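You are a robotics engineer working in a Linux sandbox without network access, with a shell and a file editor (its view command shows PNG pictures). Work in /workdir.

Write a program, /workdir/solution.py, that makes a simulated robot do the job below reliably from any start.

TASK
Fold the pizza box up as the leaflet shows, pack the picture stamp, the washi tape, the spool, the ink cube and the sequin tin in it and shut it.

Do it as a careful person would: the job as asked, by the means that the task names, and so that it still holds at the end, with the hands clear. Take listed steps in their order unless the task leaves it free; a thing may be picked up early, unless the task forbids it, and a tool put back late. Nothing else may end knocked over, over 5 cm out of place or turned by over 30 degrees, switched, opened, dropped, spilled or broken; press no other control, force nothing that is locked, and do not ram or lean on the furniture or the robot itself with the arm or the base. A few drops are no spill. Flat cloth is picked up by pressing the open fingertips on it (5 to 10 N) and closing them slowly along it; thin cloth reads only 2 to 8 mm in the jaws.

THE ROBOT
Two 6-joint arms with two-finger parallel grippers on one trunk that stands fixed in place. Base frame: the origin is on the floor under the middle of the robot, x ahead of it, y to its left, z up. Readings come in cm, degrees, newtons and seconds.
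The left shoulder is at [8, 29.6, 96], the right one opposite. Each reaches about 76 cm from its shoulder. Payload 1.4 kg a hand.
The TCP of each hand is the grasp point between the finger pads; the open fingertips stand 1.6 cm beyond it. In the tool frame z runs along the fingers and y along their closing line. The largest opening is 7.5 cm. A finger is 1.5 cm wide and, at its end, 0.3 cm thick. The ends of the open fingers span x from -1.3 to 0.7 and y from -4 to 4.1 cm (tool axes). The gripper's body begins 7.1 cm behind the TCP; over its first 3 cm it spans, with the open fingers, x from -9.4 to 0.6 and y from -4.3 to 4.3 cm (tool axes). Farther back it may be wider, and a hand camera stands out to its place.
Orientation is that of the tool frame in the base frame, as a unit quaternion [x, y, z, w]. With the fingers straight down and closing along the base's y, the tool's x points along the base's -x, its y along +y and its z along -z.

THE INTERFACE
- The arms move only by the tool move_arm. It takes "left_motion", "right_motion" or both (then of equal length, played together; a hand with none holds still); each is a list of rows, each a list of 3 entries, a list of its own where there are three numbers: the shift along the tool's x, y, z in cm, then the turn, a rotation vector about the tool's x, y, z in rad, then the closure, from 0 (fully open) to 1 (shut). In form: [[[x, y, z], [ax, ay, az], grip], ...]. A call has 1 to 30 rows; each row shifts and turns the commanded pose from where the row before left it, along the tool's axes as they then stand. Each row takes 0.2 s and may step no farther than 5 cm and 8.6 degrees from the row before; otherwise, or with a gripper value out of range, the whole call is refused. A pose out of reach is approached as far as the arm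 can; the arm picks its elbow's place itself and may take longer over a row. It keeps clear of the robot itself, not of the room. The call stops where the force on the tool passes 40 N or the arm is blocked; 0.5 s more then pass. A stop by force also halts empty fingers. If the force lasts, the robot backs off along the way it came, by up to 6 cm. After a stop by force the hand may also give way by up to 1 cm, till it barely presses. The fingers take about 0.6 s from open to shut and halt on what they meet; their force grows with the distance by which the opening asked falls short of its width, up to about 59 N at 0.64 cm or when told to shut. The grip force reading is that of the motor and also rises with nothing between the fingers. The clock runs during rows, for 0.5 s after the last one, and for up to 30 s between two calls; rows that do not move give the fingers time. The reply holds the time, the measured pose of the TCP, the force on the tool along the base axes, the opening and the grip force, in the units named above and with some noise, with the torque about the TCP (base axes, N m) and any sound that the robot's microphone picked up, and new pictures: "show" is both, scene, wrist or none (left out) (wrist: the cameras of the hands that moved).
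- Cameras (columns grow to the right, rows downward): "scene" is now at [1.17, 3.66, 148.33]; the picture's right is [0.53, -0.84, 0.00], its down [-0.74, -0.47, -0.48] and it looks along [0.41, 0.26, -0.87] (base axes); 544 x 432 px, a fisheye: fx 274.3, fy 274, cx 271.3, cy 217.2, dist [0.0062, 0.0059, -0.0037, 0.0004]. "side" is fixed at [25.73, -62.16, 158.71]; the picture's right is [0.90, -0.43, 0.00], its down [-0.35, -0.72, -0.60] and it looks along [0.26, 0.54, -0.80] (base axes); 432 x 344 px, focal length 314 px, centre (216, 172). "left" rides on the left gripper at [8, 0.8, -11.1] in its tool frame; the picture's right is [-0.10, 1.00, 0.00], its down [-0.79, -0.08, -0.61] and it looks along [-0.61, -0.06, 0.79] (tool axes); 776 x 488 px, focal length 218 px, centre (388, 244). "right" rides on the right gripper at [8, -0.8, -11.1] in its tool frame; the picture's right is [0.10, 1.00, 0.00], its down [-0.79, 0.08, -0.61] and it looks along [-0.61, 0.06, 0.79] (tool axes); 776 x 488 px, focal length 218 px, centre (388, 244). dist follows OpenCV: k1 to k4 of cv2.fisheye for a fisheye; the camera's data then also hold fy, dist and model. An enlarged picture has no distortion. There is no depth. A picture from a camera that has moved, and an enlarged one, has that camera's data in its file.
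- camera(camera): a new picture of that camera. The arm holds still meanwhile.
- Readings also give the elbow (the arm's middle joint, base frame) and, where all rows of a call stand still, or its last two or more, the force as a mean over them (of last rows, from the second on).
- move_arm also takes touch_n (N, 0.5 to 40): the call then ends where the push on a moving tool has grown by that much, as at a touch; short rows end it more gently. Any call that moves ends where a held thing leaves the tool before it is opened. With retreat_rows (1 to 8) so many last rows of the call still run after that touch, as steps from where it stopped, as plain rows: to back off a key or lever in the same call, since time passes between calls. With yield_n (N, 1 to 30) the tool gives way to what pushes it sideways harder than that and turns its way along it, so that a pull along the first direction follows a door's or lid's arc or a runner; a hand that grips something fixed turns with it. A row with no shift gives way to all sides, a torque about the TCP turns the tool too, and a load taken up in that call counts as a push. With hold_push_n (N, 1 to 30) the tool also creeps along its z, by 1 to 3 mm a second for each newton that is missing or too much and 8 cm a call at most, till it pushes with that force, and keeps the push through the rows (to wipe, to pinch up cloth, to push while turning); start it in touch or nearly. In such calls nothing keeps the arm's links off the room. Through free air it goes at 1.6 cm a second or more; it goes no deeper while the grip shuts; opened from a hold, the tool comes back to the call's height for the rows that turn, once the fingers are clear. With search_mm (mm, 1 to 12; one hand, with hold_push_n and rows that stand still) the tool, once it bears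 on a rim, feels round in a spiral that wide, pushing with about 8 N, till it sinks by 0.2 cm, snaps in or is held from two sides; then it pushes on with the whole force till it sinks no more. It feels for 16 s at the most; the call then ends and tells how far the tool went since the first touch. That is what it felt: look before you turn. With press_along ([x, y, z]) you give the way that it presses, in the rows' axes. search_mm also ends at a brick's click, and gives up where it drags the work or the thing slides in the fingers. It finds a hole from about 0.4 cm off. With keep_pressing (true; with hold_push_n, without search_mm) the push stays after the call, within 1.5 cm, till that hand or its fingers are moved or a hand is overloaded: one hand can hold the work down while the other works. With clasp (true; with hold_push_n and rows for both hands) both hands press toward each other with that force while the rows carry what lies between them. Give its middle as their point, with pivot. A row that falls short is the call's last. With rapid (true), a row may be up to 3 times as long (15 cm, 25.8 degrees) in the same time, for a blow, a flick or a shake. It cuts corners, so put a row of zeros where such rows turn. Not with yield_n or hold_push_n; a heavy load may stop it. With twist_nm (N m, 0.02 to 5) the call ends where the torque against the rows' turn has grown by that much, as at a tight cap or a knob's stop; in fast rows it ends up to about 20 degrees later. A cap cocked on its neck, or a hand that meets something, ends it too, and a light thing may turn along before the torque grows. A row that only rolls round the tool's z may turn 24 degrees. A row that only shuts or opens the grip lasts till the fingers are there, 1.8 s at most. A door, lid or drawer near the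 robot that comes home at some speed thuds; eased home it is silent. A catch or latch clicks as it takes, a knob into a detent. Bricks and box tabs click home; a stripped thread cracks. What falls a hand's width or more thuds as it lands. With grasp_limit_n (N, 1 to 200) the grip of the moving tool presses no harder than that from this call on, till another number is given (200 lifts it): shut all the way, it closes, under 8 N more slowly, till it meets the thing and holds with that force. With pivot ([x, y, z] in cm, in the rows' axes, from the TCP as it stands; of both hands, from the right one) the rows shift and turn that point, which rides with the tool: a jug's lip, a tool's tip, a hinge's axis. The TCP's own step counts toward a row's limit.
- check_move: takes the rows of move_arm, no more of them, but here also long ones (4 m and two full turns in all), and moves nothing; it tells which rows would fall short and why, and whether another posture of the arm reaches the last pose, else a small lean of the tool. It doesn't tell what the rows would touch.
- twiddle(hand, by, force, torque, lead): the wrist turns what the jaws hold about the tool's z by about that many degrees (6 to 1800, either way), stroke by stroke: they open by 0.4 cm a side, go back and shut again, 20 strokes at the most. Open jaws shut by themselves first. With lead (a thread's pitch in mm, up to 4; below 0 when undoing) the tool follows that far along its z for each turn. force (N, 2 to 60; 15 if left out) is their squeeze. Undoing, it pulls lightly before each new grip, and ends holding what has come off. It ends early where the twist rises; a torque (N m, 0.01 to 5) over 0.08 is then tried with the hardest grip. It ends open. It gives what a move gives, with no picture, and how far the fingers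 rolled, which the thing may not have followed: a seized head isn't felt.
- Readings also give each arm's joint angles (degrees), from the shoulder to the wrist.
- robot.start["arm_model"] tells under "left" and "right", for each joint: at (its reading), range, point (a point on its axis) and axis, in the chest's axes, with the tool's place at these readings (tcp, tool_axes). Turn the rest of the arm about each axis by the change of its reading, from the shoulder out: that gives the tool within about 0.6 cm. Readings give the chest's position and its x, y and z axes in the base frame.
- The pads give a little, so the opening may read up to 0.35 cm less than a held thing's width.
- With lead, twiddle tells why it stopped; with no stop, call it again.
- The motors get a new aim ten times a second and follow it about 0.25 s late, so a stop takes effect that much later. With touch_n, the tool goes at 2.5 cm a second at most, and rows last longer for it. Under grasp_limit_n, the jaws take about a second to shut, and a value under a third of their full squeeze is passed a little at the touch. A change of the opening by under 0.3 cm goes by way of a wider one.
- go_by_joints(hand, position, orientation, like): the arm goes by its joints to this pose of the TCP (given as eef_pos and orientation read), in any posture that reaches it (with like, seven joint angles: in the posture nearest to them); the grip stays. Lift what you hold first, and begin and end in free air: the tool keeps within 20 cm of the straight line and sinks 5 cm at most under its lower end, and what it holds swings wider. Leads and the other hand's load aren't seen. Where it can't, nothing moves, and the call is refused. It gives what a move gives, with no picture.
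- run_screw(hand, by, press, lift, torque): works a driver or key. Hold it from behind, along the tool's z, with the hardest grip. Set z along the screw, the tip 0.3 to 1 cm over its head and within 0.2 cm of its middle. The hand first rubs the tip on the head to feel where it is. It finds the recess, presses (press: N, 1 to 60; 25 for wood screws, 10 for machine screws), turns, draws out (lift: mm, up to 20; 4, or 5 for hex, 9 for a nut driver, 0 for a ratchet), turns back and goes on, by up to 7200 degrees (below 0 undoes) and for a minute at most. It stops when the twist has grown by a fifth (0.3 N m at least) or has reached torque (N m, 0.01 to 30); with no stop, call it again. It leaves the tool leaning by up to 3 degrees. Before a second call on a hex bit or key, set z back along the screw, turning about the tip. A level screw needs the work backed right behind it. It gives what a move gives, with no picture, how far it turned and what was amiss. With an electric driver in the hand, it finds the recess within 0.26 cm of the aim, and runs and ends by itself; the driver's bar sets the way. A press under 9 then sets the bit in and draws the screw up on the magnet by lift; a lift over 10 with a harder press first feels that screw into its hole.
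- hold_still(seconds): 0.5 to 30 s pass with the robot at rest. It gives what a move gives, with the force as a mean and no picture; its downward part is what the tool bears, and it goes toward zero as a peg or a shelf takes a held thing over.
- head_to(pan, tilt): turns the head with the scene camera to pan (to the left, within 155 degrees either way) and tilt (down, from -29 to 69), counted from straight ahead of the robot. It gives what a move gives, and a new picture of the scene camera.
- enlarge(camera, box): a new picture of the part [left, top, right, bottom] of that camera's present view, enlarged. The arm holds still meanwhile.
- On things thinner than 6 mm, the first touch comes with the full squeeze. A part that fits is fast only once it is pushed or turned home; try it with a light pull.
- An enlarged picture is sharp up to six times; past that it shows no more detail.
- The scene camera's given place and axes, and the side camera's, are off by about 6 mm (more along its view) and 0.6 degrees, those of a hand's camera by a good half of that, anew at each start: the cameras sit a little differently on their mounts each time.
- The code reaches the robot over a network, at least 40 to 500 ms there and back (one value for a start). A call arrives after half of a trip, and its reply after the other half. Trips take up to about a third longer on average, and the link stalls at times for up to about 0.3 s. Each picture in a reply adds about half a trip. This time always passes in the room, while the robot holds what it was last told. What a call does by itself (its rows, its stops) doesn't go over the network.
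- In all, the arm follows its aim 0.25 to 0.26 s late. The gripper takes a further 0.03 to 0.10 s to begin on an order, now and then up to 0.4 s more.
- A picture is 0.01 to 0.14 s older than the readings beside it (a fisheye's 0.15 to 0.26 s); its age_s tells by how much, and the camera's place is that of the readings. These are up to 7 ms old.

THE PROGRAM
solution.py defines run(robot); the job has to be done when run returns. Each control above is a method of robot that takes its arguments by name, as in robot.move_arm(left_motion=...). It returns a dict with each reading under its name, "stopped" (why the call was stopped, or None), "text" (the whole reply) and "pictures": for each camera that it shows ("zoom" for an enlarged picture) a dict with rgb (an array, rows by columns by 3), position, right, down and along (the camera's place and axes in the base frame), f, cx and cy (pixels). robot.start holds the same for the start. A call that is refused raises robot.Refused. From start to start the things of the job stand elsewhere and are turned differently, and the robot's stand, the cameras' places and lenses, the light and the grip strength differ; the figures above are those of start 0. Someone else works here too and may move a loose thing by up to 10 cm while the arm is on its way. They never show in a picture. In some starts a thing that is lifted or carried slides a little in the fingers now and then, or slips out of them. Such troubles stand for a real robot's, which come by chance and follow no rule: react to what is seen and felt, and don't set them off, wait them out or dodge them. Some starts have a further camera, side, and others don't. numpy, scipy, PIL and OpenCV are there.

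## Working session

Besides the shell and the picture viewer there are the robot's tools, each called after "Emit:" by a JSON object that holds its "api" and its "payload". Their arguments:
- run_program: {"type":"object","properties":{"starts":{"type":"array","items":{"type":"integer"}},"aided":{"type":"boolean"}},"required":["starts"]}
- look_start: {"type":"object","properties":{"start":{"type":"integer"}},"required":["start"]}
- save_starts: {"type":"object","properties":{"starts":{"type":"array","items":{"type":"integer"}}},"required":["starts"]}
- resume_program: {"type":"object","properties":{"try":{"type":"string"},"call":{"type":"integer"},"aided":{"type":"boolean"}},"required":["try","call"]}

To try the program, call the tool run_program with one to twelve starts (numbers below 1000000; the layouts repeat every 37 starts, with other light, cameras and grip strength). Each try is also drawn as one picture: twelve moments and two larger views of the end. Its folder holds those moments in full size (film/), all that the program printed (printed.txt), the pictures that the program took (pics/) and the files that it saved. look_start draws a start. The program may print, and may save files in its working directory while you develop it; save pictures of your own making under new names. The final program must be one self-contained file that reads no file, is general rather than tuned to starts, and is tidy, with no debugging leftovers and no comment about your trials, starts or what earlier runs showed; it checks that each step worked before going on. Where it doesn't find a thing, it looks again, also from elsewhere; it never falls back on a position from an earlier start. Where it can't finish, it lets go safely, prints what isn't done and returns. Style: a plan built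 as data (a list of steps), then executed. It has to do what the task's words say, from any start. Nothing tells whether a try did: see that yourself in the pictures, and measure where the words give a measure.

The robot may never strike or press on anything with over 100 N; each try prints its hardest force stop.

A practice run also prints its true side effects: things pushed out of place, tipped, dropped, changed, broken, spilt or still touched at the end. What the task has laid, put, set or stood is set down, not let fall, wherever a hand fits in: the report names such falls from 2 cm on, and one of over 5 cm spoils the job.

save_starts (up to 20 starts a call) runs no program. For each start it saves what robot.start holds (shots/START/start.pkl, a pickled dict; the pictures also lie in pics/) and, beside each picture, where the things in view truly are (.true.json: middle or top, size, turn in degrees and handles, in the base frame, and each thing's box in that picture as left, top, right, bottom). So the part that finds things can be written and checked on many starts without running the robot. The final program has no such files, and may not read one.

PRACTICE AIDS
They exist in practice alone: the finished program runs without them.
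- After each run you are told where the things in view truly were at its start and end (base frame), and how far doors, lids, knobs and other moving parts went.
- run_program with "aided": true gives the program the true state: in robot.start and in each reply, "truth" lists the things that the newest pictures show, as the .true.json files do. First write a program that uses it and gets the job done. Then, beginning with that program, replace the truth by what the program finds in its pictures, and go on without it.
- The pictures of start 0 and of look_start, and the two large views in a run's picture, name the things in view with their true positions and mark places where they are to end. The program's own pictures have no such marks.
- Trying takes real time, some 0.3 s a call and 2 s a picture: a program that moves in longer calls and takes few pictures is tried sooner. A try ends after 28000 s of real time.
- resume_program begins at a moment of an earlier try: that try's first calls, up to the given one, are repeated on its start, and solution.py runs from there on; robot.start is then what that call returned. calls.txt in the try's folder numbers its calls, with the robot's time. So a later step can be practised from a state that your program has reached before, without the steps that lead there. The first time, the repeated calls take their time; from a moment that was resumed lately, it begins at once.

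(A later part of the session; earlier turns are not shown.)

Emit:
{"api": "run_program", "payload": {"starts": [8], "aided": true}}

```text
start 8: the program crashed; ended at 221 s after 102 calls; force stops 0; side effects: none; picture: runs/027_start8/film.png
truly, at the start (base frame, cm): pizza box middle [39.3, -10.4, 74.1], turned 179.0 degrees; picture stamp middle [46.9, 28.5, 75.9], turned -79.0 degrees; pizza box inside top [39.3, -10.6, 74.3], turned 179.0 degrees; washi tape middle [56.1, 29.5, 75.7], turned -85.0 degrees; spool middle [52.2, 21.7, 76.3], turned -85.0 degrees; ink cube middle [42.6, 20.6, 75.8], turned -94.0 degrees; sequin tin middle [37.8, 27.6, 75.9], turned -85.0 degrees; pizza box right side middle [28.6, -10.2, 74.1], turned to -0.0 degrees (shut 90.0, open 0.0); pizza box right front ear middle [28.9, 1.1, 74.1], turned to -0.0 degrees (shut 90.0, open 0.0); pizza box front wall middle [39.6, 0.8, 74.1], turned to -0.0 degrees (shut 90.0, open 0.0); pizza box wall top middle [39.6, 3.7, 74.1], turned to -0.0 degrees (shut 90.0, open 0.0); pizza box right back ear middle [28.4, -21.4, 74.1], turned to 0.0 degrees (shut 90.0, open 0.0); pizza box inner wall middle [39.7, 6.6, 74.1], turned to -0.0 degrees (shut 90.0, open 0.0); pizza box back wall middle [39.1, -21.6, 74.1], turned to -0.0 degrees (shut 90.0, open 0.0); pizza box left side middle [50.0, -10.6, 74.1], turned to -0.0 degrees (shut 90.0, open 0.0); pizza box left front ear middle [50.3, 0.6, 74.1], turned to -0.0 degrees (shut 90.0, open 0.0)
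truly, at the end (base frame, cm): pizza box middle [28.2, -7.0, 74.1], turned -134.0 degrees; picture stamp middle [46.9, 28.5, 75.9], turned -79.0 degrees; pizza box inside top [28.3, -7.1, 74.3], turned -134.0 degrees; washi tape middle [56.1, 29.5, 75.7], turned -85.0 degrees; spool middle [52.2, 21.7, 76.3], turned -85.0 degrees; ink cube middle [42.6, 20.6, 75.8], turned -94.0 degrees; sequin tin middle [37.8, 27.6, 75.9], turned -85.0 degrees; pizza box right side middle [22.2, -13.2, 76.7], turned to 79.0 degrees (shut 90.0, open 0.0); pizza box right front ear middle [17.9, -5.0, 77.2], turned to 81.4 degrees (shut 90.0, open 0.0); pizza box left side middle [34.4, -0.7, 76.6], turned to 74.9 degrees (shut 90.0, open 0.0); pizza box left back ear middle [38.8, -8.8, 77.3], turned to 79.2 degrees (shut 90.0, open 0.0); pizza box right back ear middle [30.9, -19.2, 77.0], turned to 40.6 degrees (shut 90.0, open 0.0); pizza box front wall middle [20.2, 0.8, 74.2], turned to 0.1 degrees (shut 90.0, open 0.0); pizza box left front ear middle [26.3, 7.2, 76.6], turned to -0.3 degrees (shut 90.0, open 0.0); pizza box back wall middle [36.2, -14.9, 74.1], turned to -0.0 degrees (shut 90.0, open 0.0); pizza box wall top middle [18.1, 2.9, 74.2], turned to 0.0 degrees (shut 90.0, open 0.0)
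truly, parts that move: pizza box right side turns from 90 (shut) to 0 (open) degrees: -0 at the start, -0 to 135.8 on the way, 79 at the end; pizza box right front ear turns from 90 (shut) to 0 (open) degrees: -0 at the start, -2.7 to 144.7 on the way, 81.4 at the end; pizza box front wall turns from 90 (shut) to 0 (open) degrees: -0 at the start, -0 to 0.5 on the way, 0.1 at the end; pizza box wall top turns from 90 (shut) to 0 (open) degrees: -0 at the start, -0 to -0 on the way, 0 at the end; pizza box right back ear turns from 90 (shut) to 0 (open) degrees: 0 at the start, -2.7 to 93.8 on the way, 40.6 at the end; pizza box inner wall turns from 90 (shut) to 0 (open) degrees: -0 at the start, -0 to -0 on the way, 0 at the end; pizza box back wall turns from 90 (shut) to 0 (open) degrees: -0 at the start, -0.5 to 0.8 on the way, -0 at the end; pizza box left side turns from 90 (shut) to 0 (open) degrees: -0 at the start, -0 to 134.2 on the way, 74.9 at the end
mount [ 0.32 -0.06 -0.39]
10 (0, -1, 0)  [bite 32 N25 w5.1 S6] ->14 (40.5,-10.7)
 [roll56 54 N27 w5.8 S3] ->26 (40.5,-10.7)
 [roll68 65 N27 w5.2 S5] ->32 (40.6,-10.7)
 [roll83 84 N28 w4.9 S1] [slide 108 N28 w2.3 S1] ->55 (40.6,-10.8)
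 [over 113 N19 w2.2 S4] ->63 (40.9,-10.9)
 [over 133 N21 w2.7 S3] ->74 (41.0,-10.9)
 [over 136 N25 w3.3 S4] ->79 (41.0,-11.0)
right side done [ 5.  3. -2.] 7.45 0.0 41.0,-11.0,177; Rside 79 
8 (-2, 1, 10)  [bite 29 N16 w4.7 S5] ->13 (39.3,-11.1)
 [roll55 45 N21 w6.0 S4] ->24 (38.8,-11.0)
 [roll71 57 N15 w5.6 S5] ->34 (38.0,-11.1)
 [roll85 88 N19 w4.8 S0] [slide 107 N20 w2.4 S0] ->56 (38.0,-11.1)
 [over 114 N13 w2.2 S4] ->63 (37.6,-11.1)
 [over 134 N16 w2.7 S3] ->75 (37.4,-11.1)
left side done [ 4.  1. -1.] 7.5 0.0 37.4,-11.1,-180; Lside 75; Rside 78 
10 0 twist [3. 0. 9.] 0.24 53.3 37.2,-11.2,180; Lside 74; Rfear 145; Rside 90 
right front ear done [ 2.  1. -2.] 2.51 0.1 37.2,-11.2,180; Lside 74; Rfear 82; Rside 79 
10 0 twist [ 2. -0.  0.] 0.2 52.9 28.1,-7.9,-130; Lside 74; Rbear 94; Rfear 81; Rside 88 
right back ear done [ 0.  0. -3.] 2.52 0.1 28.0,-7.8,-131; Lside 74; Rbear 40; Rfear 81; Rside 79 
7 1 twist [ 4. -1.  8.] 0.18 53.0 28.2,-7.0,-134; Lbear 140; Lside 90; Rbear 41; Rfear 81; Rside 79 
left back ear done [ 3.  2. -2.] 2.52 0.1 28.2,-7.0,-134; Lbear 79; Lside 75; Rbear 41; Rfear 81; Rside 79 
mount [-0.03  0.52 -0.08]
-34 1 Traceback (most recent call last):
  File "<frozen runpy>", line 203, in _run_module_as_main
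  File "<frozen runpy>", line 88, in _run_code
  File "solution.py", line 607, in run
    box=ear(b,[b.left],box,'left front ear')
  File "solution.py", line 592, in ear
    arm,flip=choose(arms,(0,1),lambda f:[pose(box,f,a,z,0) for a,z in ((box[name],7),(75,2.5),(145,2.5))],lambda f:f*2)
             ~~~~~~^^^^^^^^^^^^^^^^^^^^^^^^^^^^^^^^^^^^^^^^^^^^^^^^^^^^^^^^^^^^^^^^^^^^^^^^^^^^^^^^^^^^^^^^^^^^^^^^^^^^
  File "solution.py", line 534, in choose
    print(round(best[0]),best[2],end=' ');assert best[0]>-8;return arms[best[1]],best[2]
                                                 ^^^^^^^^^^
AssertionError
```

```bash
cd /workdir && ls && wc -l src/*.py e*.py
```

```text
__pycache__
dev.py
e.py
e0.py
e1.py
e_019.py
e_024.py
kin.py
lg.py
lib0.py
mk.sh
mont.py
pics
runs
shots
solution.py
src
start0
t1.py
tt.py
v.py
vis.py
   74 src/a_geom.py
  117 src/b_model.py
   97 src/c_fit.py
  184 src/d_arm.py
   29 src/x_dbg.py
   10 e.py
   14 e0.py
   82 e1.py
   36 e_019.py
   29 e_024.py
  672 total
```

```bash
cd /workdir && cat src/a_geom.py src/b_model.py src/c_fit.py
```

```text
import cv2
import numpy as np
from scipy.spatial.transform import Rotation

# Geometry. Lengths are in cm, angles in degrees.

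X, Y, Z = np.eye(3)
DOWN = np.diag([-1.0, 1.0, -1.0])
TABLE = 74.0
CARD = 0.28


def vec(*numbers):
    return np.array(numbers, float)


def sin(angle):
    return np.sin(np.radians(angle))


def cos(angle):
    return np.cos(np.radians(angle))


def wrap(angle):
    return (angle + 180) % 360 - 180


def heading(v):
    return float(np.degrees(np.arctan2(v[1], v[0])))


def toward(angle):
    return vec(cos(angle), sin(angle), 0)


def unit(v):
    return v / (np.linalg.norm(v, axis=-1, keepdims=True) + 1e-12)


def spin(turn):
    """Rotation matrix of a rotation vector given in degrees."""
    return cv2.Rodrigues(np.radians(np.asarray(turn, float)))[0]


def unspin(matrix):
    return np.degrees(Rotation.from_matrix(matrix).as_rotvec())


def project(pic, points):
    d = np.asarray(points, float) - pic["position"]
    x, y, z = d @ pic["right"], d @ pic["down"], d @ pic["along"]
    if pic.get("model") == "fisheye":
        r = np.hypot(x, y) + 1e-9
        t = np.arctan2(r, z)
        s = t * (1 + sum(k * t ** (2 * i + 2) for i, k in enumerate(pic["dist"]))) / r
        return np.stack([pic["cx"] + pic["f"] * x * s, pic["cy"] + pic["fy"] * y * s], -1)
    z = np.maximum(z, 1e-3)
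    return np.stack([pic["cx"] + pic["f"] * x / z, pic["cy"] + pic["f"] * y / z], -1)


def sample(image, uv):
    uv = np.clip(uv, -1e4, 1e4).astype(np.float32)
    return cv2.remap(image, uv[..., 0], uv[..., 1], cv2.INTER_LINEAR)


def shifted(pic, about, error):
    """The picture with its camera shifted by error[:3] and turned about a point by error[3:]."""
    turn = spin(error[3:])
    out = dict(pic, position=about + error[:3] + turn @ (pic["position"] - about))
    out.update({axis: turn @ pic[axis] for axis in ("right", "down", "along")})
    return out


# The box. In its own frame the origin is under the middle of the floor and y points to the lid.


def mirrored(half):
    return half + [(-x, y) for x, y in reversed(half)]


def cut_blank():
    """Each panel as name: (parent, a point of its crease, direction away from it, outline)."""
    panels = {
        "floor": (None, (0, 0), (0, 1), mirrored([(8.15, -8.65), (8.15, 8.67)])),
        "front": ("floor", (0, -8.65), (0, -1), mirrored([(8.22, -13.78), (8.22, -8.65)])),
        "top": ("front", (0, -13.78), (0, -1), mirrored([(7.85, -14.44), (7.85, -13.78)])),
        "inner": ("top", (0, -14.44), (0, -1), mirrored([(7.55, -19.35), (7.85, -14.44)])),
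        "back": ("floor", (0, 8.67), (0, 1), mirrored([(8.17, 8.67), (8.17, 13.78)])),
        "lid": ("back", (0, 13.78), (0, 1), mirrored([(7.69, 13.78), (7.69, 30.07)])),
        "flap": ("lid", (0, 30.07), (0, 1), mirrored([(7.15, 30.07), (6.0, 34.25)])),
    }
    right = {
        "side": ("floor", (8.15, 0), (1, 0), [(8.15, -8.31), (13.28, -8.31), (13.28, 8.31), (8.15, 8.31)]),
        "front ear": ("side", (10.8, -8.31), (0, -1),
                      [(8.55, -14.25), (12.12, -14.25), (13.08, -12.4), (13.08, -8.31), (8.55, -8.31)]),
        "back ear": ("side", (10.8, 8.31), (0, 1),
                     [(8.55, 8.31), (13.08, 8.31), (13.08, 12.25), (12.12, 14.15), (8.55, 14.15)]),
        "wing": ("lid", (7.69, 23.4), (1, 0),
                 [(7.69, 14.45), (8.5, 14.65), (9.5, 15.35), (10.6, 16.6), (11.97, 19.1), (11.97, 27.75),
                  (7.69, 29.3)]),
    }
    for prefix, s in (("right ", 1), ("left ", -1)):
        for name, (parent, at, out, outline) in right.items():
            panels[prefix + name] = (prefix + parent if parent in right else parent, (s * at[0], at[1]),
                                     (s * out[0], out[1]), [(s * x, y) for x, y in outline[::s]])
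    return {name: (parent, vec(*at, CARD / 2), vec(*out, 0), np.array(outline))
            for name, (parent, at, out, outline) in panels.items()}


PANELS = cut_blank()
NAMES = list(PANELS)
CREASES = NAMES[1:]


def inside(outline, xy, margin=0.0):
    along = unit(np.roll(outline, -1, 0) - outline)
    outward = np.c_[along[:, 1], -along[:, 0]]
    return (xy @ outward.T - (outline * outward).sum(1) < margin).all(-1)


def edge_marks():
    """Points along all edges: place, outward direction, panel, and the panel beyond it or -1."""
    marks = []
    for i, name in enumerate(NAMES):
        outline = PANELS[name][3]
        edges = list(zip(outline, np.roll(outline, -1, 0)))
        if name == "floor":
            for x in (-6.35, 2.7):
                slot = np.array([(x, -8.28), (x, -7.78), (x + 3.65, -7.78), (x + 3.65, -8.28)])
                edges += list(zip(slot, np.roll(slot, -1, 0)))
        for a, b in edges:
            count = max(1, int(np.linalg.norm(b - a) / 0.6))
            out = unit(vec(b[1] - a[1], a[0] - b[0]))
            for t in (np.arange(count) + 0.5) / count:
                p = a + t * (b - a)
                beyond = [j for j, n in enumerate(NAMES) if j != i and inside(PANELS[n][3], p + 0.1 * out)]
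                marks.append((vec(*p, CARD / 2), vec(*out, 0), i, beyond[0] if beyond else -1))
    return [np.array(column) for column in zip(*marks)]


MARK_AT, MARK_OUT, MARK_PANEL, MARK_BEYOND = edge_marks()


class Box(dict):
    """The box's place (x, y, yaw) and the angle of each crease."""

    def but(self, changes):
        return Box({**self, **changes})

    def frames(self):
        """For each panel, the turn and shift that take its points from the flat blank to the room."""
        frames = {"floor": (spin(Z * self["yaw"]), vec(self["x"], self["y"], TABLE))}
        for name in CREASES:
            parent, at, out, _ = PANELS[name]
            turn, shift = frames[parent]
            fold = spin(vec(out[1], -out[0], 0) * self[name])
            frames[name] = (turn @ fold, shift + turn @ (at - fold @ at))
        return frames

    def point(self, x, y, z=0.0, panel="floor"):
        turn, shift = self.frames()[panel]
        return turn @ vec(x, y, z) + shift

    def way(self, x, y, z=0.0, panel="floor"):
        return self.frames()[panel][0] @ vec(x, y, z)

    def local(self, point):
        turn, shift = self.frames()["floor"]
        return (point - shift) @ turn

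    def carry(self, flat, panels):
        turns, shifts = (np.array(column)[panels] for column in zip(*self.frames().values()))
        return np.einsum("nij,nj->ni", turns, flat) + shifts

    def crossings(self, eye, points, margin=0.0):
        """How far beyond each point the ray from the eye meets each panel; nan where it misses."""
        rays = points - eye
        found = []
        for name, (turn, shift) in self.frames().items():
            e, d = (eye - shift) @ turn, rays @ turn
            t = (CARD / 2 - e[2]) / (d[:, 2] + 1e-12)
            hit = inside(PANELS[name][3], e[:2] + t[:, None] * d[:, :2], margin) & (t > 0)
            found.append(np.where(hit, (t - 1) * np.linalg.norm(rays, axis=1), np.nan))
        return np.array(found).T


def flat_box(x, y, yaw):
    return Box(x=x, y=y, yaw=yaw, **{name: 0.0 for name in CREASES})


# Fitting the box's edges to pictures.


def visible_edges(box, pic, image):
    """Edge marks in view: flat place, panel, outward normal in the picture, and whether card lies behind."""
    eye = pic["position"]
    middle = box.carry(MARK_AT, MARK_PANEL)
    facing = ((box.carry(MARK_AT + Z, MARK_PANEL) - middle) * unit(eye - middle)).sum(1)
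    flat = MARK_AT + np.sign(facing)[:, None] * Z * CARD / 2
    points = box.carry(flat, MARK_PANEL)
    uv = project(pic, points)
    along = project(pic, box.carry(flat + 0.1 * np.cross(Z, MARK_OUT), MARK_PANEL)) - uv
    normal = unit(np.c_[along[:, 1], -along[:, 0]])
    normal *= np.sign(((project(pic, box.carry(flat + 0.1 * MARK_OUT, MARK_PANEL)) - uv) * normal).sum(1))[:, None]
    index = np.arange(len(NAMES))
    own = index == MARK_PANEL[:, None]
    hidden = ((box.crossings(eye, points, 0.1) < -0.5) & ~own).any(1)
    beside = points + 0.15 * (normal[:, :1] * pic["right"] + normal[:, 1:] * pic["down"])
    on_card = (~np.isnan(box.crossings(eye, beside)) & ~own).any(1)
    bend = np.abs([0.0] + [box[name] for name in CREASES])[np.maximum(MARK_PANEL, MARK_BEYOND)]
    height, width = pic["rgb"].shape[:2]
    keep = (~hidden & ((MARK_BEYOND < 0) | (bend > 35)) & (np.linalg.norm(along, axis=1) > 0.15)
            & (uv > 6).all(1) & (uv < (width - 7, height - 7)).all(1) & (sample(image, uv[None])[0, :, 2] > 0.5))
    return flat[keep], MARK_PANEL[keep], normal[keep], on_card[keep]


def find_edges(image, uv, normal, on_card, reach):
    """Along each normal, the offset of the likeliest edge within reach, and how clear it is (0 to 1)."""
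    span = int(reach.max()) + 3
    steps = np.arange(-span, span + 1.0)
    strip = sample(image, uv[:, None] + steps[:, None] * normal[:, None])
    brown, light = strip[..., 0], strip[..., 1]
    drop = brown[:, :-2] - brown[:, 2:]
    shade = np.abs(light[:, :-2] - light[:, 2:])
    before = np.pad(brown, ((0, 0), (2, 0)), "edge")[:, :-4]
    score = np.where(on_card[:, None], np.minimum(2.5 * shade, 0.3 + 0.3 * shade), drop) * (before > 0.3)
    score *= strip[:, 1:-1, 2] * np.clip(1 - (steps[1:-1] / (reach[:, None] + 1)) ** 2, 0, 1) ** 0.5
    best = score[:, 1:-1].argmax(1) + 1
    low, mid, high = (score[np.arange(len(uv)), best + k] for k in (-1, 0, 1))
    offset = steps[best + 1] + np.clip(0.5 * (high - low) / (2 * mid - low - high + 1e-6), -0.5, 0.5)
    return offset, np.clip((mid - 0.06) / 0.15, 0, 1)


def edge_image(pic, box):
    """Brownness and lightness, each 1 on the card, and a mask that is 0 on the robot's dark parts."""
    rgb = cv2.GaussianBlur(pic["rgb"].astype(np.float32), (0, 0), 0.8)
    image = np.dstack([rgb[..., 0] - rgb[..., 2], rgb.mean(2)])
    seen = sample(image, project(pic, box.carry(MARK_AT - 2 * MARK_OUT, MARK_PANEL))[None])[0]
    seen = seen[seen[:, 0] > 0.25 * seen[:, 1] + 5]
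    image /= np.percentile(seen, 65, axis=0) if len(seen) > 10 else (70, 150)
    dark = ((image[..., 0] < 0.22) & (image[..., 1] < 0.45)).astype(np.uint8)
    dark = cv2.dilate(cv2.erode(dark, np.ones((9, 9))), np.ones((17, 17)))
    return np.dstack([image, 1 - dark])


def fit(box, pic, about, error, doubt, loose, rounds=9):
    """Fits the camera's error (with the given doubt) and the loose values (name: doubt) of the box.

    Returns the box, the error, the share of each panel's edges that matched, and the doubt left.
    """
    image = edge_image(pic, box)
    names = list(loose)
    start = np.r_[error, [box[name] for name in names]]
    sigma = np.maximum(np.r_[doubt, list(loose.values())], 1e-4)
    values = start.copy()

    def state(v):
        return box.but(dict(zip(names, v[6:]))), shifted(pic, about, v[:6])

    match, left = {}, sigma
    for k in range(rounds):
        flat, panel, normal, on_card = visible_edges(*state(values), image)
        if len(flat) < 12:
            break

        def pixels(v):
            guess, camera = state(v)
            return project(camera, guess.carry(flat, panel))

        uv = pixels(values)
        slope = np.array([((pixels(values + 0.01 * e) - uv) * normal).sum(1) / 0.01 for e in np.eye(len(values))]).T
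        reach = np.clip(2.2 * np.linalg.norm(slope * sigma, axis=1), 0, 45) * 0.66 ** k + 2.5
        offset, clear = find_edges(image, uv, normal, on_card, reach)
        clear = clear * np.where(on_card, 0.5, 1.0)
        step = np.zeros(len(values))
        for tight in (1.0, 0.6, 0.4, 0.3, 0.2, 0.15):
            weight = clear / (1 + ((offset - slope @ step) / (0.8 + tight * reach)) ** 2) ** 2 / 4
            normal_matrix = slope.T @ (slope * weight[:, None]) + np.diag(sigma ** -2)
            step = np.linalg.solve(normal_matrix, slope.T @ (weight * offset) - (values - start) / sigma ** 2)
        values += step
        good = (np.abs(offset - slope @ step) < 2) & (clear > 0.1)
        match = {NAMES[i]: good[panel == i].mean() for i in set(panel)}
        match["all"] = good.mean()
        left = np.sqrt(np.diag(np.linalg.inv(normal_matrix)))
    return state(values)[0], values[:6], match, dict(zip(names, left[6:]))
```

```bash
cd /workdir && cat src/d_arm.py src/x_dbg.py e0.py
```

```text
# The arms. A pose is that of the point midway between the fingertips.

TIP = vec(0, 0, 1.6)
CAMERA = vec(8.5, 0, -13)
WIDEST = 7.5
JOINTS = [0, 1, 3, 4, 5, 6]
STIFFNESS = vec(250, 280, 300, 20, 17, 12)  # N m per radian


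class Trouble(Exception):
    """A step could not be done."""


def hand_turn(yaw, lean=0.0, lean_to=0.0):
    """Fingers down and the hand's back facing yaw, then leant so that the tips lead toward lean_to."""
    return spin(np.cross(toward(lean_to), Z) * lean) @ spin(Z * yaw) @ DOWN


class Arm:
    """One arm: its kinematics, its last command, and how far it truly lies from its readings."""

    def __init__(self, name, start):
        model = start["arm_model"][name]
        self.name = name
        self.zero, self.range, self.axes = (np.array(model[k])[JOINTS] for k in ("at", "range", "axis"))
        self.pivots = np.array(model["point"])[JOINTS] + start["chest position"]
        self.zero_turn = Rotation.from_matrix(np.array(model["tool_axes"]).T).as_matrix()
        self.zero_tip = np.array(model["tcp"]) + start["chest position"] + self.zero_turn @ TIP
        wrist = self.pivots[5] + self.axes[5] * ((self.pivots[4] - self.pivots[5]) @ self.axes[5])
        self.wrist = (wrist - self.zero_tip) @ self.zero_turn
        self.links = np.diff(np.vstack([self.pivots[:4], wrist]) @ (toward(self.bearing(wrist)) + 1j * Z))
        self.zero_posture = self.posture(self.zero_tip, self.zero_turn)
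        self.signs = np.sign(wrap(self.posture(*self.forward(self.zero + 1)[:2]) - self.zero_posture))
        self.error = np.zeros(6)
        self.mount = np.zeros(3)
        self.read(start)
        self.command = (self.tip, self.turn, self.width)

    def read(self, reply):
        self.turn = Rotation.from_quat(reply[self.name + "_orientation"]).as_matrix()
        self.tip = reply[self.name + "_eef_pos"] + self.turn @ TIP
        self.width = reply[self.name + "_width"]
        self.force = np.array(reply[self.name + "_contact_force"])
        self.joints = np.array(reply[self.name + "_joint angles"])[JOINTS]

    def true(self, tip, turn):
        return tip + self.error[:3], spin(self.error[3:]) @ turn

    def as_read(self, tip, turn):
        return tip - self.error[:3], spin(-self.error[3:]) @ turn

    def bearing(self, point):
        return heading(point - self.pivots[0])

    def forward(self, joints):
        turn, shift, pivots, axes = np.eye(3), np.zeros(3), [], []
        for pivot, axis, change in zip(self.pivots, self.axes, joints - self.zero):
            pivots.append(turn @ pivot + shift)
            axes.append(turn @ axis)
            step = spin(axes[-1] * change)
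            turn, shift = step @ turn, step @ (shift - pivots[-1]) + pivots[-1]
        return turn @ self.zero_tip + shift, turn @ self.zero_turn, np.array(pivots), np.array(axes)

    def posture(self, tip, turn):
        """The six angles that the links make at given poses; nan where these are out of reach."""
        wrist = tip + turn @ self.wrist - self.pivots[0]
        out = unit(wrist * (1, 1, 0))
        across, fingers = np.cross(Z, out), turn[..., 2]
        hand = np.angle((fingers * out).sum(-1) + 1j * fingers[..., 2])
        shoulder, upper, fore, last = self.links
        span = (wrist * out).sum(-1) + 1j * wrist[..., 2] - shoulder - abs(last) * np.exp(1j * hand)
        bend = (abs(span) ** 2 - abs(upper) ** 2 - abs(fore) ** 2) / (2 * abs(upper * fore))
        elbow = -np.arccos(np.where(abs(bend) < 1, bend, np.nan))
        rise = np.angle(span / (abs(upper) + abs(fore) * np.exp(1j * np.nan_to_num(elbow))))
        axle = np.cross(fingers, across)
        roll = np.arctan2((axle * turn[..., 1]).sum(-1), (axle * turn[..., 0]).sum(-1))
        return np.degrees(np.stack([np.arctan2(out[..., 1], out[..., 0]), rise, elbow, hand - rise - elbow,
                                    np.arcsin((fingers * across).sum(-1).clip(-1, 1)), roll], -1))

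    def solve(self, tip, turn):
        """Joint angles for poses, and their least distance from a limit (below 0: out of reach)."""
        middle = self.range.mean(1)
        joints = middle + wrap(self.zero + self.signs * (self.posture(tip, turn) - self.zero_posture) - middle)
        margin = (self.range[:, 1] - middle - abs(joints - middle) - (0, 0, 15, 0, 0, 0)).min(-1)
        from_trunk = np.minimum((tip + turn @ self.wrist)[..., 0] - 23, (tip + turn @ CAMERA)[..., 0] - 16)
        return joints, np.nan_to_num(np.minimum(margin, 8 * from_trunk), nan=-60.0)

    def pressing(self, pose, force, point=None):
        """The pose to command so that the soft arm rests at the given one, pushing at a point."""
        tip, turn, width = pose
        joints, margin = self.solve(tip, turn)
        _, _, pivots, axes = self.forward(joints if margin > -20 else self.joints)
        give = np.cross(axes, (tip if point is None else point) - pivots) @ force / 100 / STIFFNESS
        return tip + give @ np.cross(axes, tip - pivots), spin(np.degrees(give @ axes)) @ turn, width

    def view(self, pic):
        return dict(pic, position=pic["position"] + self.turn @ self.mount)


def ray(pic, u, v):
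    return unit(pic["along"] + (pic["right"] * (u - pic["cx"]) + pic["down"] * (v - pic["cy"])) / pic["f"])


def find_mount(arm, pic):
    """How far the hand's camera sits from its given place, from where the open fingertips show."""
    grey = cv2.GaussianBlur(pic["rgb"].max(2), (0, 0), 1.2)
    scale = pic["f"] / 14.6
    corners = [arm.tip + arm.turn @ vec(0.55, y, -0.05) for y in (-3.92, 3.92)]
    rays = []
    for corner in corners:
        u, v = project(pic, corner)
        left, top = max(0, int(u - 1.2 * scale)), max(0, int(v - 1.2 * scale))
        patch = grey[top:int(v + 1.6 * scale), left:int(u + 1.2 * scale)]
        dark = patch < (np.percentile(patch, 3) + np.percentile(patch, 65)) / 2
        _, labels, stats, _ = cv2.connectedComponentsWithStats(
            cv2.morphologyEx(dark.astype(np.uint8), cv2.MORPH_OPEN, np.ones((5, 5))))
        if len(stats) < 2:
            return None
        rows, columns = np.nonzero(labels == 1 + stats[1:, 4].argmax())
        rays.append(ray(pic, left + columns[rows < rows.min() + 0.08 * scale].mean(), top + rows.min() - 1))
    depths = np.linalg.lstsq(np.c_[-rays[0], rays[1]], corners[1] - corners[0], rcond=None)[0]
    eyes = [corner - depth * r for corner, depth, r in zip(corners, depths, rays)]
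    mount = arm.turn.T @ (np.mean(eyes, 0) - pic["position"])
    return mount if np.linalg.norm(eyes[0] - eyes[1]) < 0.2 and np.linalg.norm(mount) < 1.5 else None


class Body:
    """The robot's moves, in true poses."""

    def __init__(self, robot):
        self.robot = robot
        self.left, self.right = self.arms = [Arm(name, robot.start) for name in ("left", "right")]
        self.reply = robot.start

    def note(self, reply):
        self.reply = reply
        for arm in self.arms:
            arm.read(reply)

    def move_both(self, paths, pace=3.0, swing=8.0, **options):
        """Moves arms through their lists of (tip, turn, opening), pace cm and swing degrees to a row."""
        rows = {arm: [] for arm in paths}
        for poses in zip(*paths.values()):
            goals = {arm: (*arm.as_read(tip, turn), width) for arm, (tip, turn, width) in zip(paths, poses)}
            legs = {arm: (goal[0] - arm.command[0], unspin(arm.command[1].T @ goal[1])) for arm, goal in goals.items()}
            count = int(max(max(np.linalg.norm(s) / pace, np.linalg.norm(t) / swing) for s, t in legs.values())) + 1
            for arm, (shift, turning) in legs.items():
                _, turn, width = arm.command
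                step = spin(turning / count)
                for opening in np.linspace(width, goals[arm][2], count + 1)[1:]:
                    rows[arm].append([(turn.T @ shift / count + TIP - step @ TIP).tolist(),
                                      np.radians(turning / count).tolist(),
                                      float(np.clip(1 - opening / WIDEST, 0, 1))])
                    turn = turn @ step
                arm.command = goals[arm]
        for first in range(0, max(map(len, rows.values())), 30):
            self.note(self.robot.move_arm(
                **{arm.name + "_motion": rows[arm][first:first + 30] for arm in rows}, **options))
            if self.reply["stopped"] or "out of reach" in self.reply["text"]:
                for arm in rows:
                    arm.command = (arm.tip, arm.turn, arm.command[2])
                return False
        return True

    def move(self, arm, *poses, **options):
        return self.move_both({arm: poses}, **options)

    def travel(self, arm, pose, height=TABLE + 9):
        """Goes up to a safe height, over by the joints' own way, and down to the pose."""
        here = (*arm.true(*arm.command[:2]), arm.command[2])
        rise, drop = ((tip + Z * max(0, height - tip[2]), turn, width) for tip, turn, width in (here, pose))
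        (first, ok), (last, _) = (arm.solve(*arm.as_read(*end[:2])) for end in (rise, drop))
        first = first if ok > -5 else arm.joints
        way = []
        for share in np.linspace(0, 1, int(np.nan_to_num(np.abs(last - first).max()) / 24) + 2)[1:-1]:
            tip, turn = arm.true(*arm.forward(first + share * (last - first))[:2])
            way.append((tip + Z * max(0, height - tip[2]), turn, pose[2]))
        arrived = self.move(arm, rise, *way, drop, pose, pace=4.5)
        if np.linalg.norm(arm.tip - arm.command[0]) > 0.6 or np.linalg.norm(unspin(arm.turn.T @ arm.command[1])) > 2:
            arm.command = (arm.tip, arm.turn, arm.command[2])
            arrived = self.move(arm, pose)
        return arrived


import time,pickle
from PIL import Image
np.set_printoptions(precision=2,suppress=True,linewidth=170)
def tr(r):
    o=[]
    for t in r.get('truth',[]):
        n=t['name'].replace('pizza box','').strip().replace('right ','R').replace('left ','L').replace('front ','f').replace('back ','b').replace('lid w','w')
        if 'now' in t and abs(t['now'])>1.5: o.append(f"{n} {t['now']:.0f}")
        if n=='': o.append(f"{t['centre'][0]},{t['centre'][1]},{t['yaw']:.0f}"+(f" t{t['tilt']}" if t['tilt'] else ''))
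    return '; '.join(sorted(o))
TN={'front wall':'front','wall top':'top','inner wall':'inner','back wall':'back','lid flap':'flap','right lid wing':'right wing','left lid wing':'left wing'}
def tbox(r,box=None):
    box=box or flat_box(0,0,0);ch={}
    for t in r['truth']:
        n=t['name'].replace('pizza box','').strip()
        if n=='': ch.update(x=t['centre'][0],y=t['centre'][1],yaw=t['yaw'])
        elif 'now' in t: ch[TN.get(n,n)]=t['now']
    return box.but(ch)
def dump(box,pic,tag,n=[0]):
    im=pic['rgb'].copy()
    flat,panel,_,oc=visible_edges(box,pic,edge_image(pic,box))
    for (u,v),o in zip(project(pic,box.carry(flat,panel)),oc):
        cv2.circle(im,(int(u+.5),int(v+.5)),1,(0,0,255) if o else (255,0,0),-1)
    n[0]+=1;Image.fromarray(im).save(f'{n[0]:03d}_{tag}.jpg',quality=90)
def patch(robot):
    if 'arm_model' not in robot.start: robot.start['arm_model']=ARM_MODEL
def rep(b,arm,tag):
    print(tag,(arm.tip-arm.command[0]).round(1),arm.force.round(0),arm.width,b.reply[arm.name+'_grasp_force'],tr(b.reply),b.reply['stopped'] or '',*[l for l in b.reply['text'].split('\n') if 'sound' in l or 'click' in l or 'heard' in l])
ARM_MODEL= {'left': {'at': [11.4, 20.19, 0.0, 86.66, 73.43, 90.21, 11.26], 'range': [[-148.0, 173.0], [-88.0, 118.0], [0.0, 0.0], [2.0, 175.0], [-88.0, 88.0], [2.0, 178.0], [-118.0, 118.0]], 'point': [[6.0, 30.0, -4.09], [7.96, 29.6, 0.0], [7.96, 29.6, 0.0], [16.89, 27.8, 24.78], [41.58, 22.82, 23.42], [45.42, 22.05, 16.0], [41.53, 22.85, 12.49]], 'axis': [[0.0, 0.0, -1.0], [0.1977, 0.9803, 0.0], [0.0, 0.0, 0.0], [0.1977, 0.9803, 0.0], [0.1977, 0.9803, 0.0], [0.9802, -0.1977, -0.0049], [0.004, -0.0046, 1.0]], 'slides': [False, False, False, False, False, False, False], 'tcp': [37.08, 22.92, -0.59], 'tool_axes': [[-1.0, 0.0026, 0.004],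 [0.0026, 1.0, 0.0046], [-0.004, 0.0046, -1.0]]}, 'right': {'at': [45.01, 18.99, 0.0, 88.32, 72.58, 90.1, 44.83], 'range': [[-148.0, 173.0], [-88.0, 118.0], [0.0, 0.0], [2.0, 175.0], [-88.0, 88.0], [2.0, 178.0], [-118.0, 118.0]], 'point': [[6.0, -30.0, -4.09], [7.41, -28.58, 0.0], [7.41, -28.58, 0.0], [13.49, -22.51, 24.96], [31.29, -4.71, 23.4], [34.09, -1.9, 16.01], [31.31, -4.7, 12.47]], 'axis': [[0.0, 0.0, 1.0], [-0.7072, 0.707, 0.0], [0.0, 0.0, 0.0], [-0.7072, 0.707, 0.0], [-0.7072, 0.707, 0.0], [-0.707, -0.7072, -0.002], [0.0027, 0.0001, -1.0]], 'slides': [False, False, False, False, False, False, False], 'tcp': [26.94, -4.71, -0.64], 'tool_axes': [[-1.0, -0.0031, -0.0027], [-0.0031, 1.0, 0.0001], [0.0027, 0.0001, -1.0]]}}
def calib(b,arm,box):
    P=box.point(0,0,14);a=arm.bearing(P)
    b.move(arm,(P,hand_turn(a,10 if arm.name=='right' else 25,a),7.5))
    pic=b.robot.enlarge(camera=arm.name,box=[300,165,476,275])['pictures']['zoom']
    arm.mount=find_mount(arm,pic);print('mount',arm.mount)
def look(b,arm,box):
    pic=arm.view(b.robot.camera(camera=arm.name)['pictures'][arm.name])
    bx,e,m,_=fit(box,pic,arm.tip,arm.error,[.5,.5,.5,2,2,2],{})
    arm.error=e;print('err',e,round(m['all'],2));dump(bx,shifted(pic,arm.tip,e),arm.name)
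LOG=[]
_note=Body.note
def note(s,r):
    _note(s,r);LOG.append(({k:v for k,v in r.items() if k!='pictures'},{a.name:a.command for a in s.arms}));pickle.dump(LOG,open('log.pkl','wb'))
Body.note=note
```

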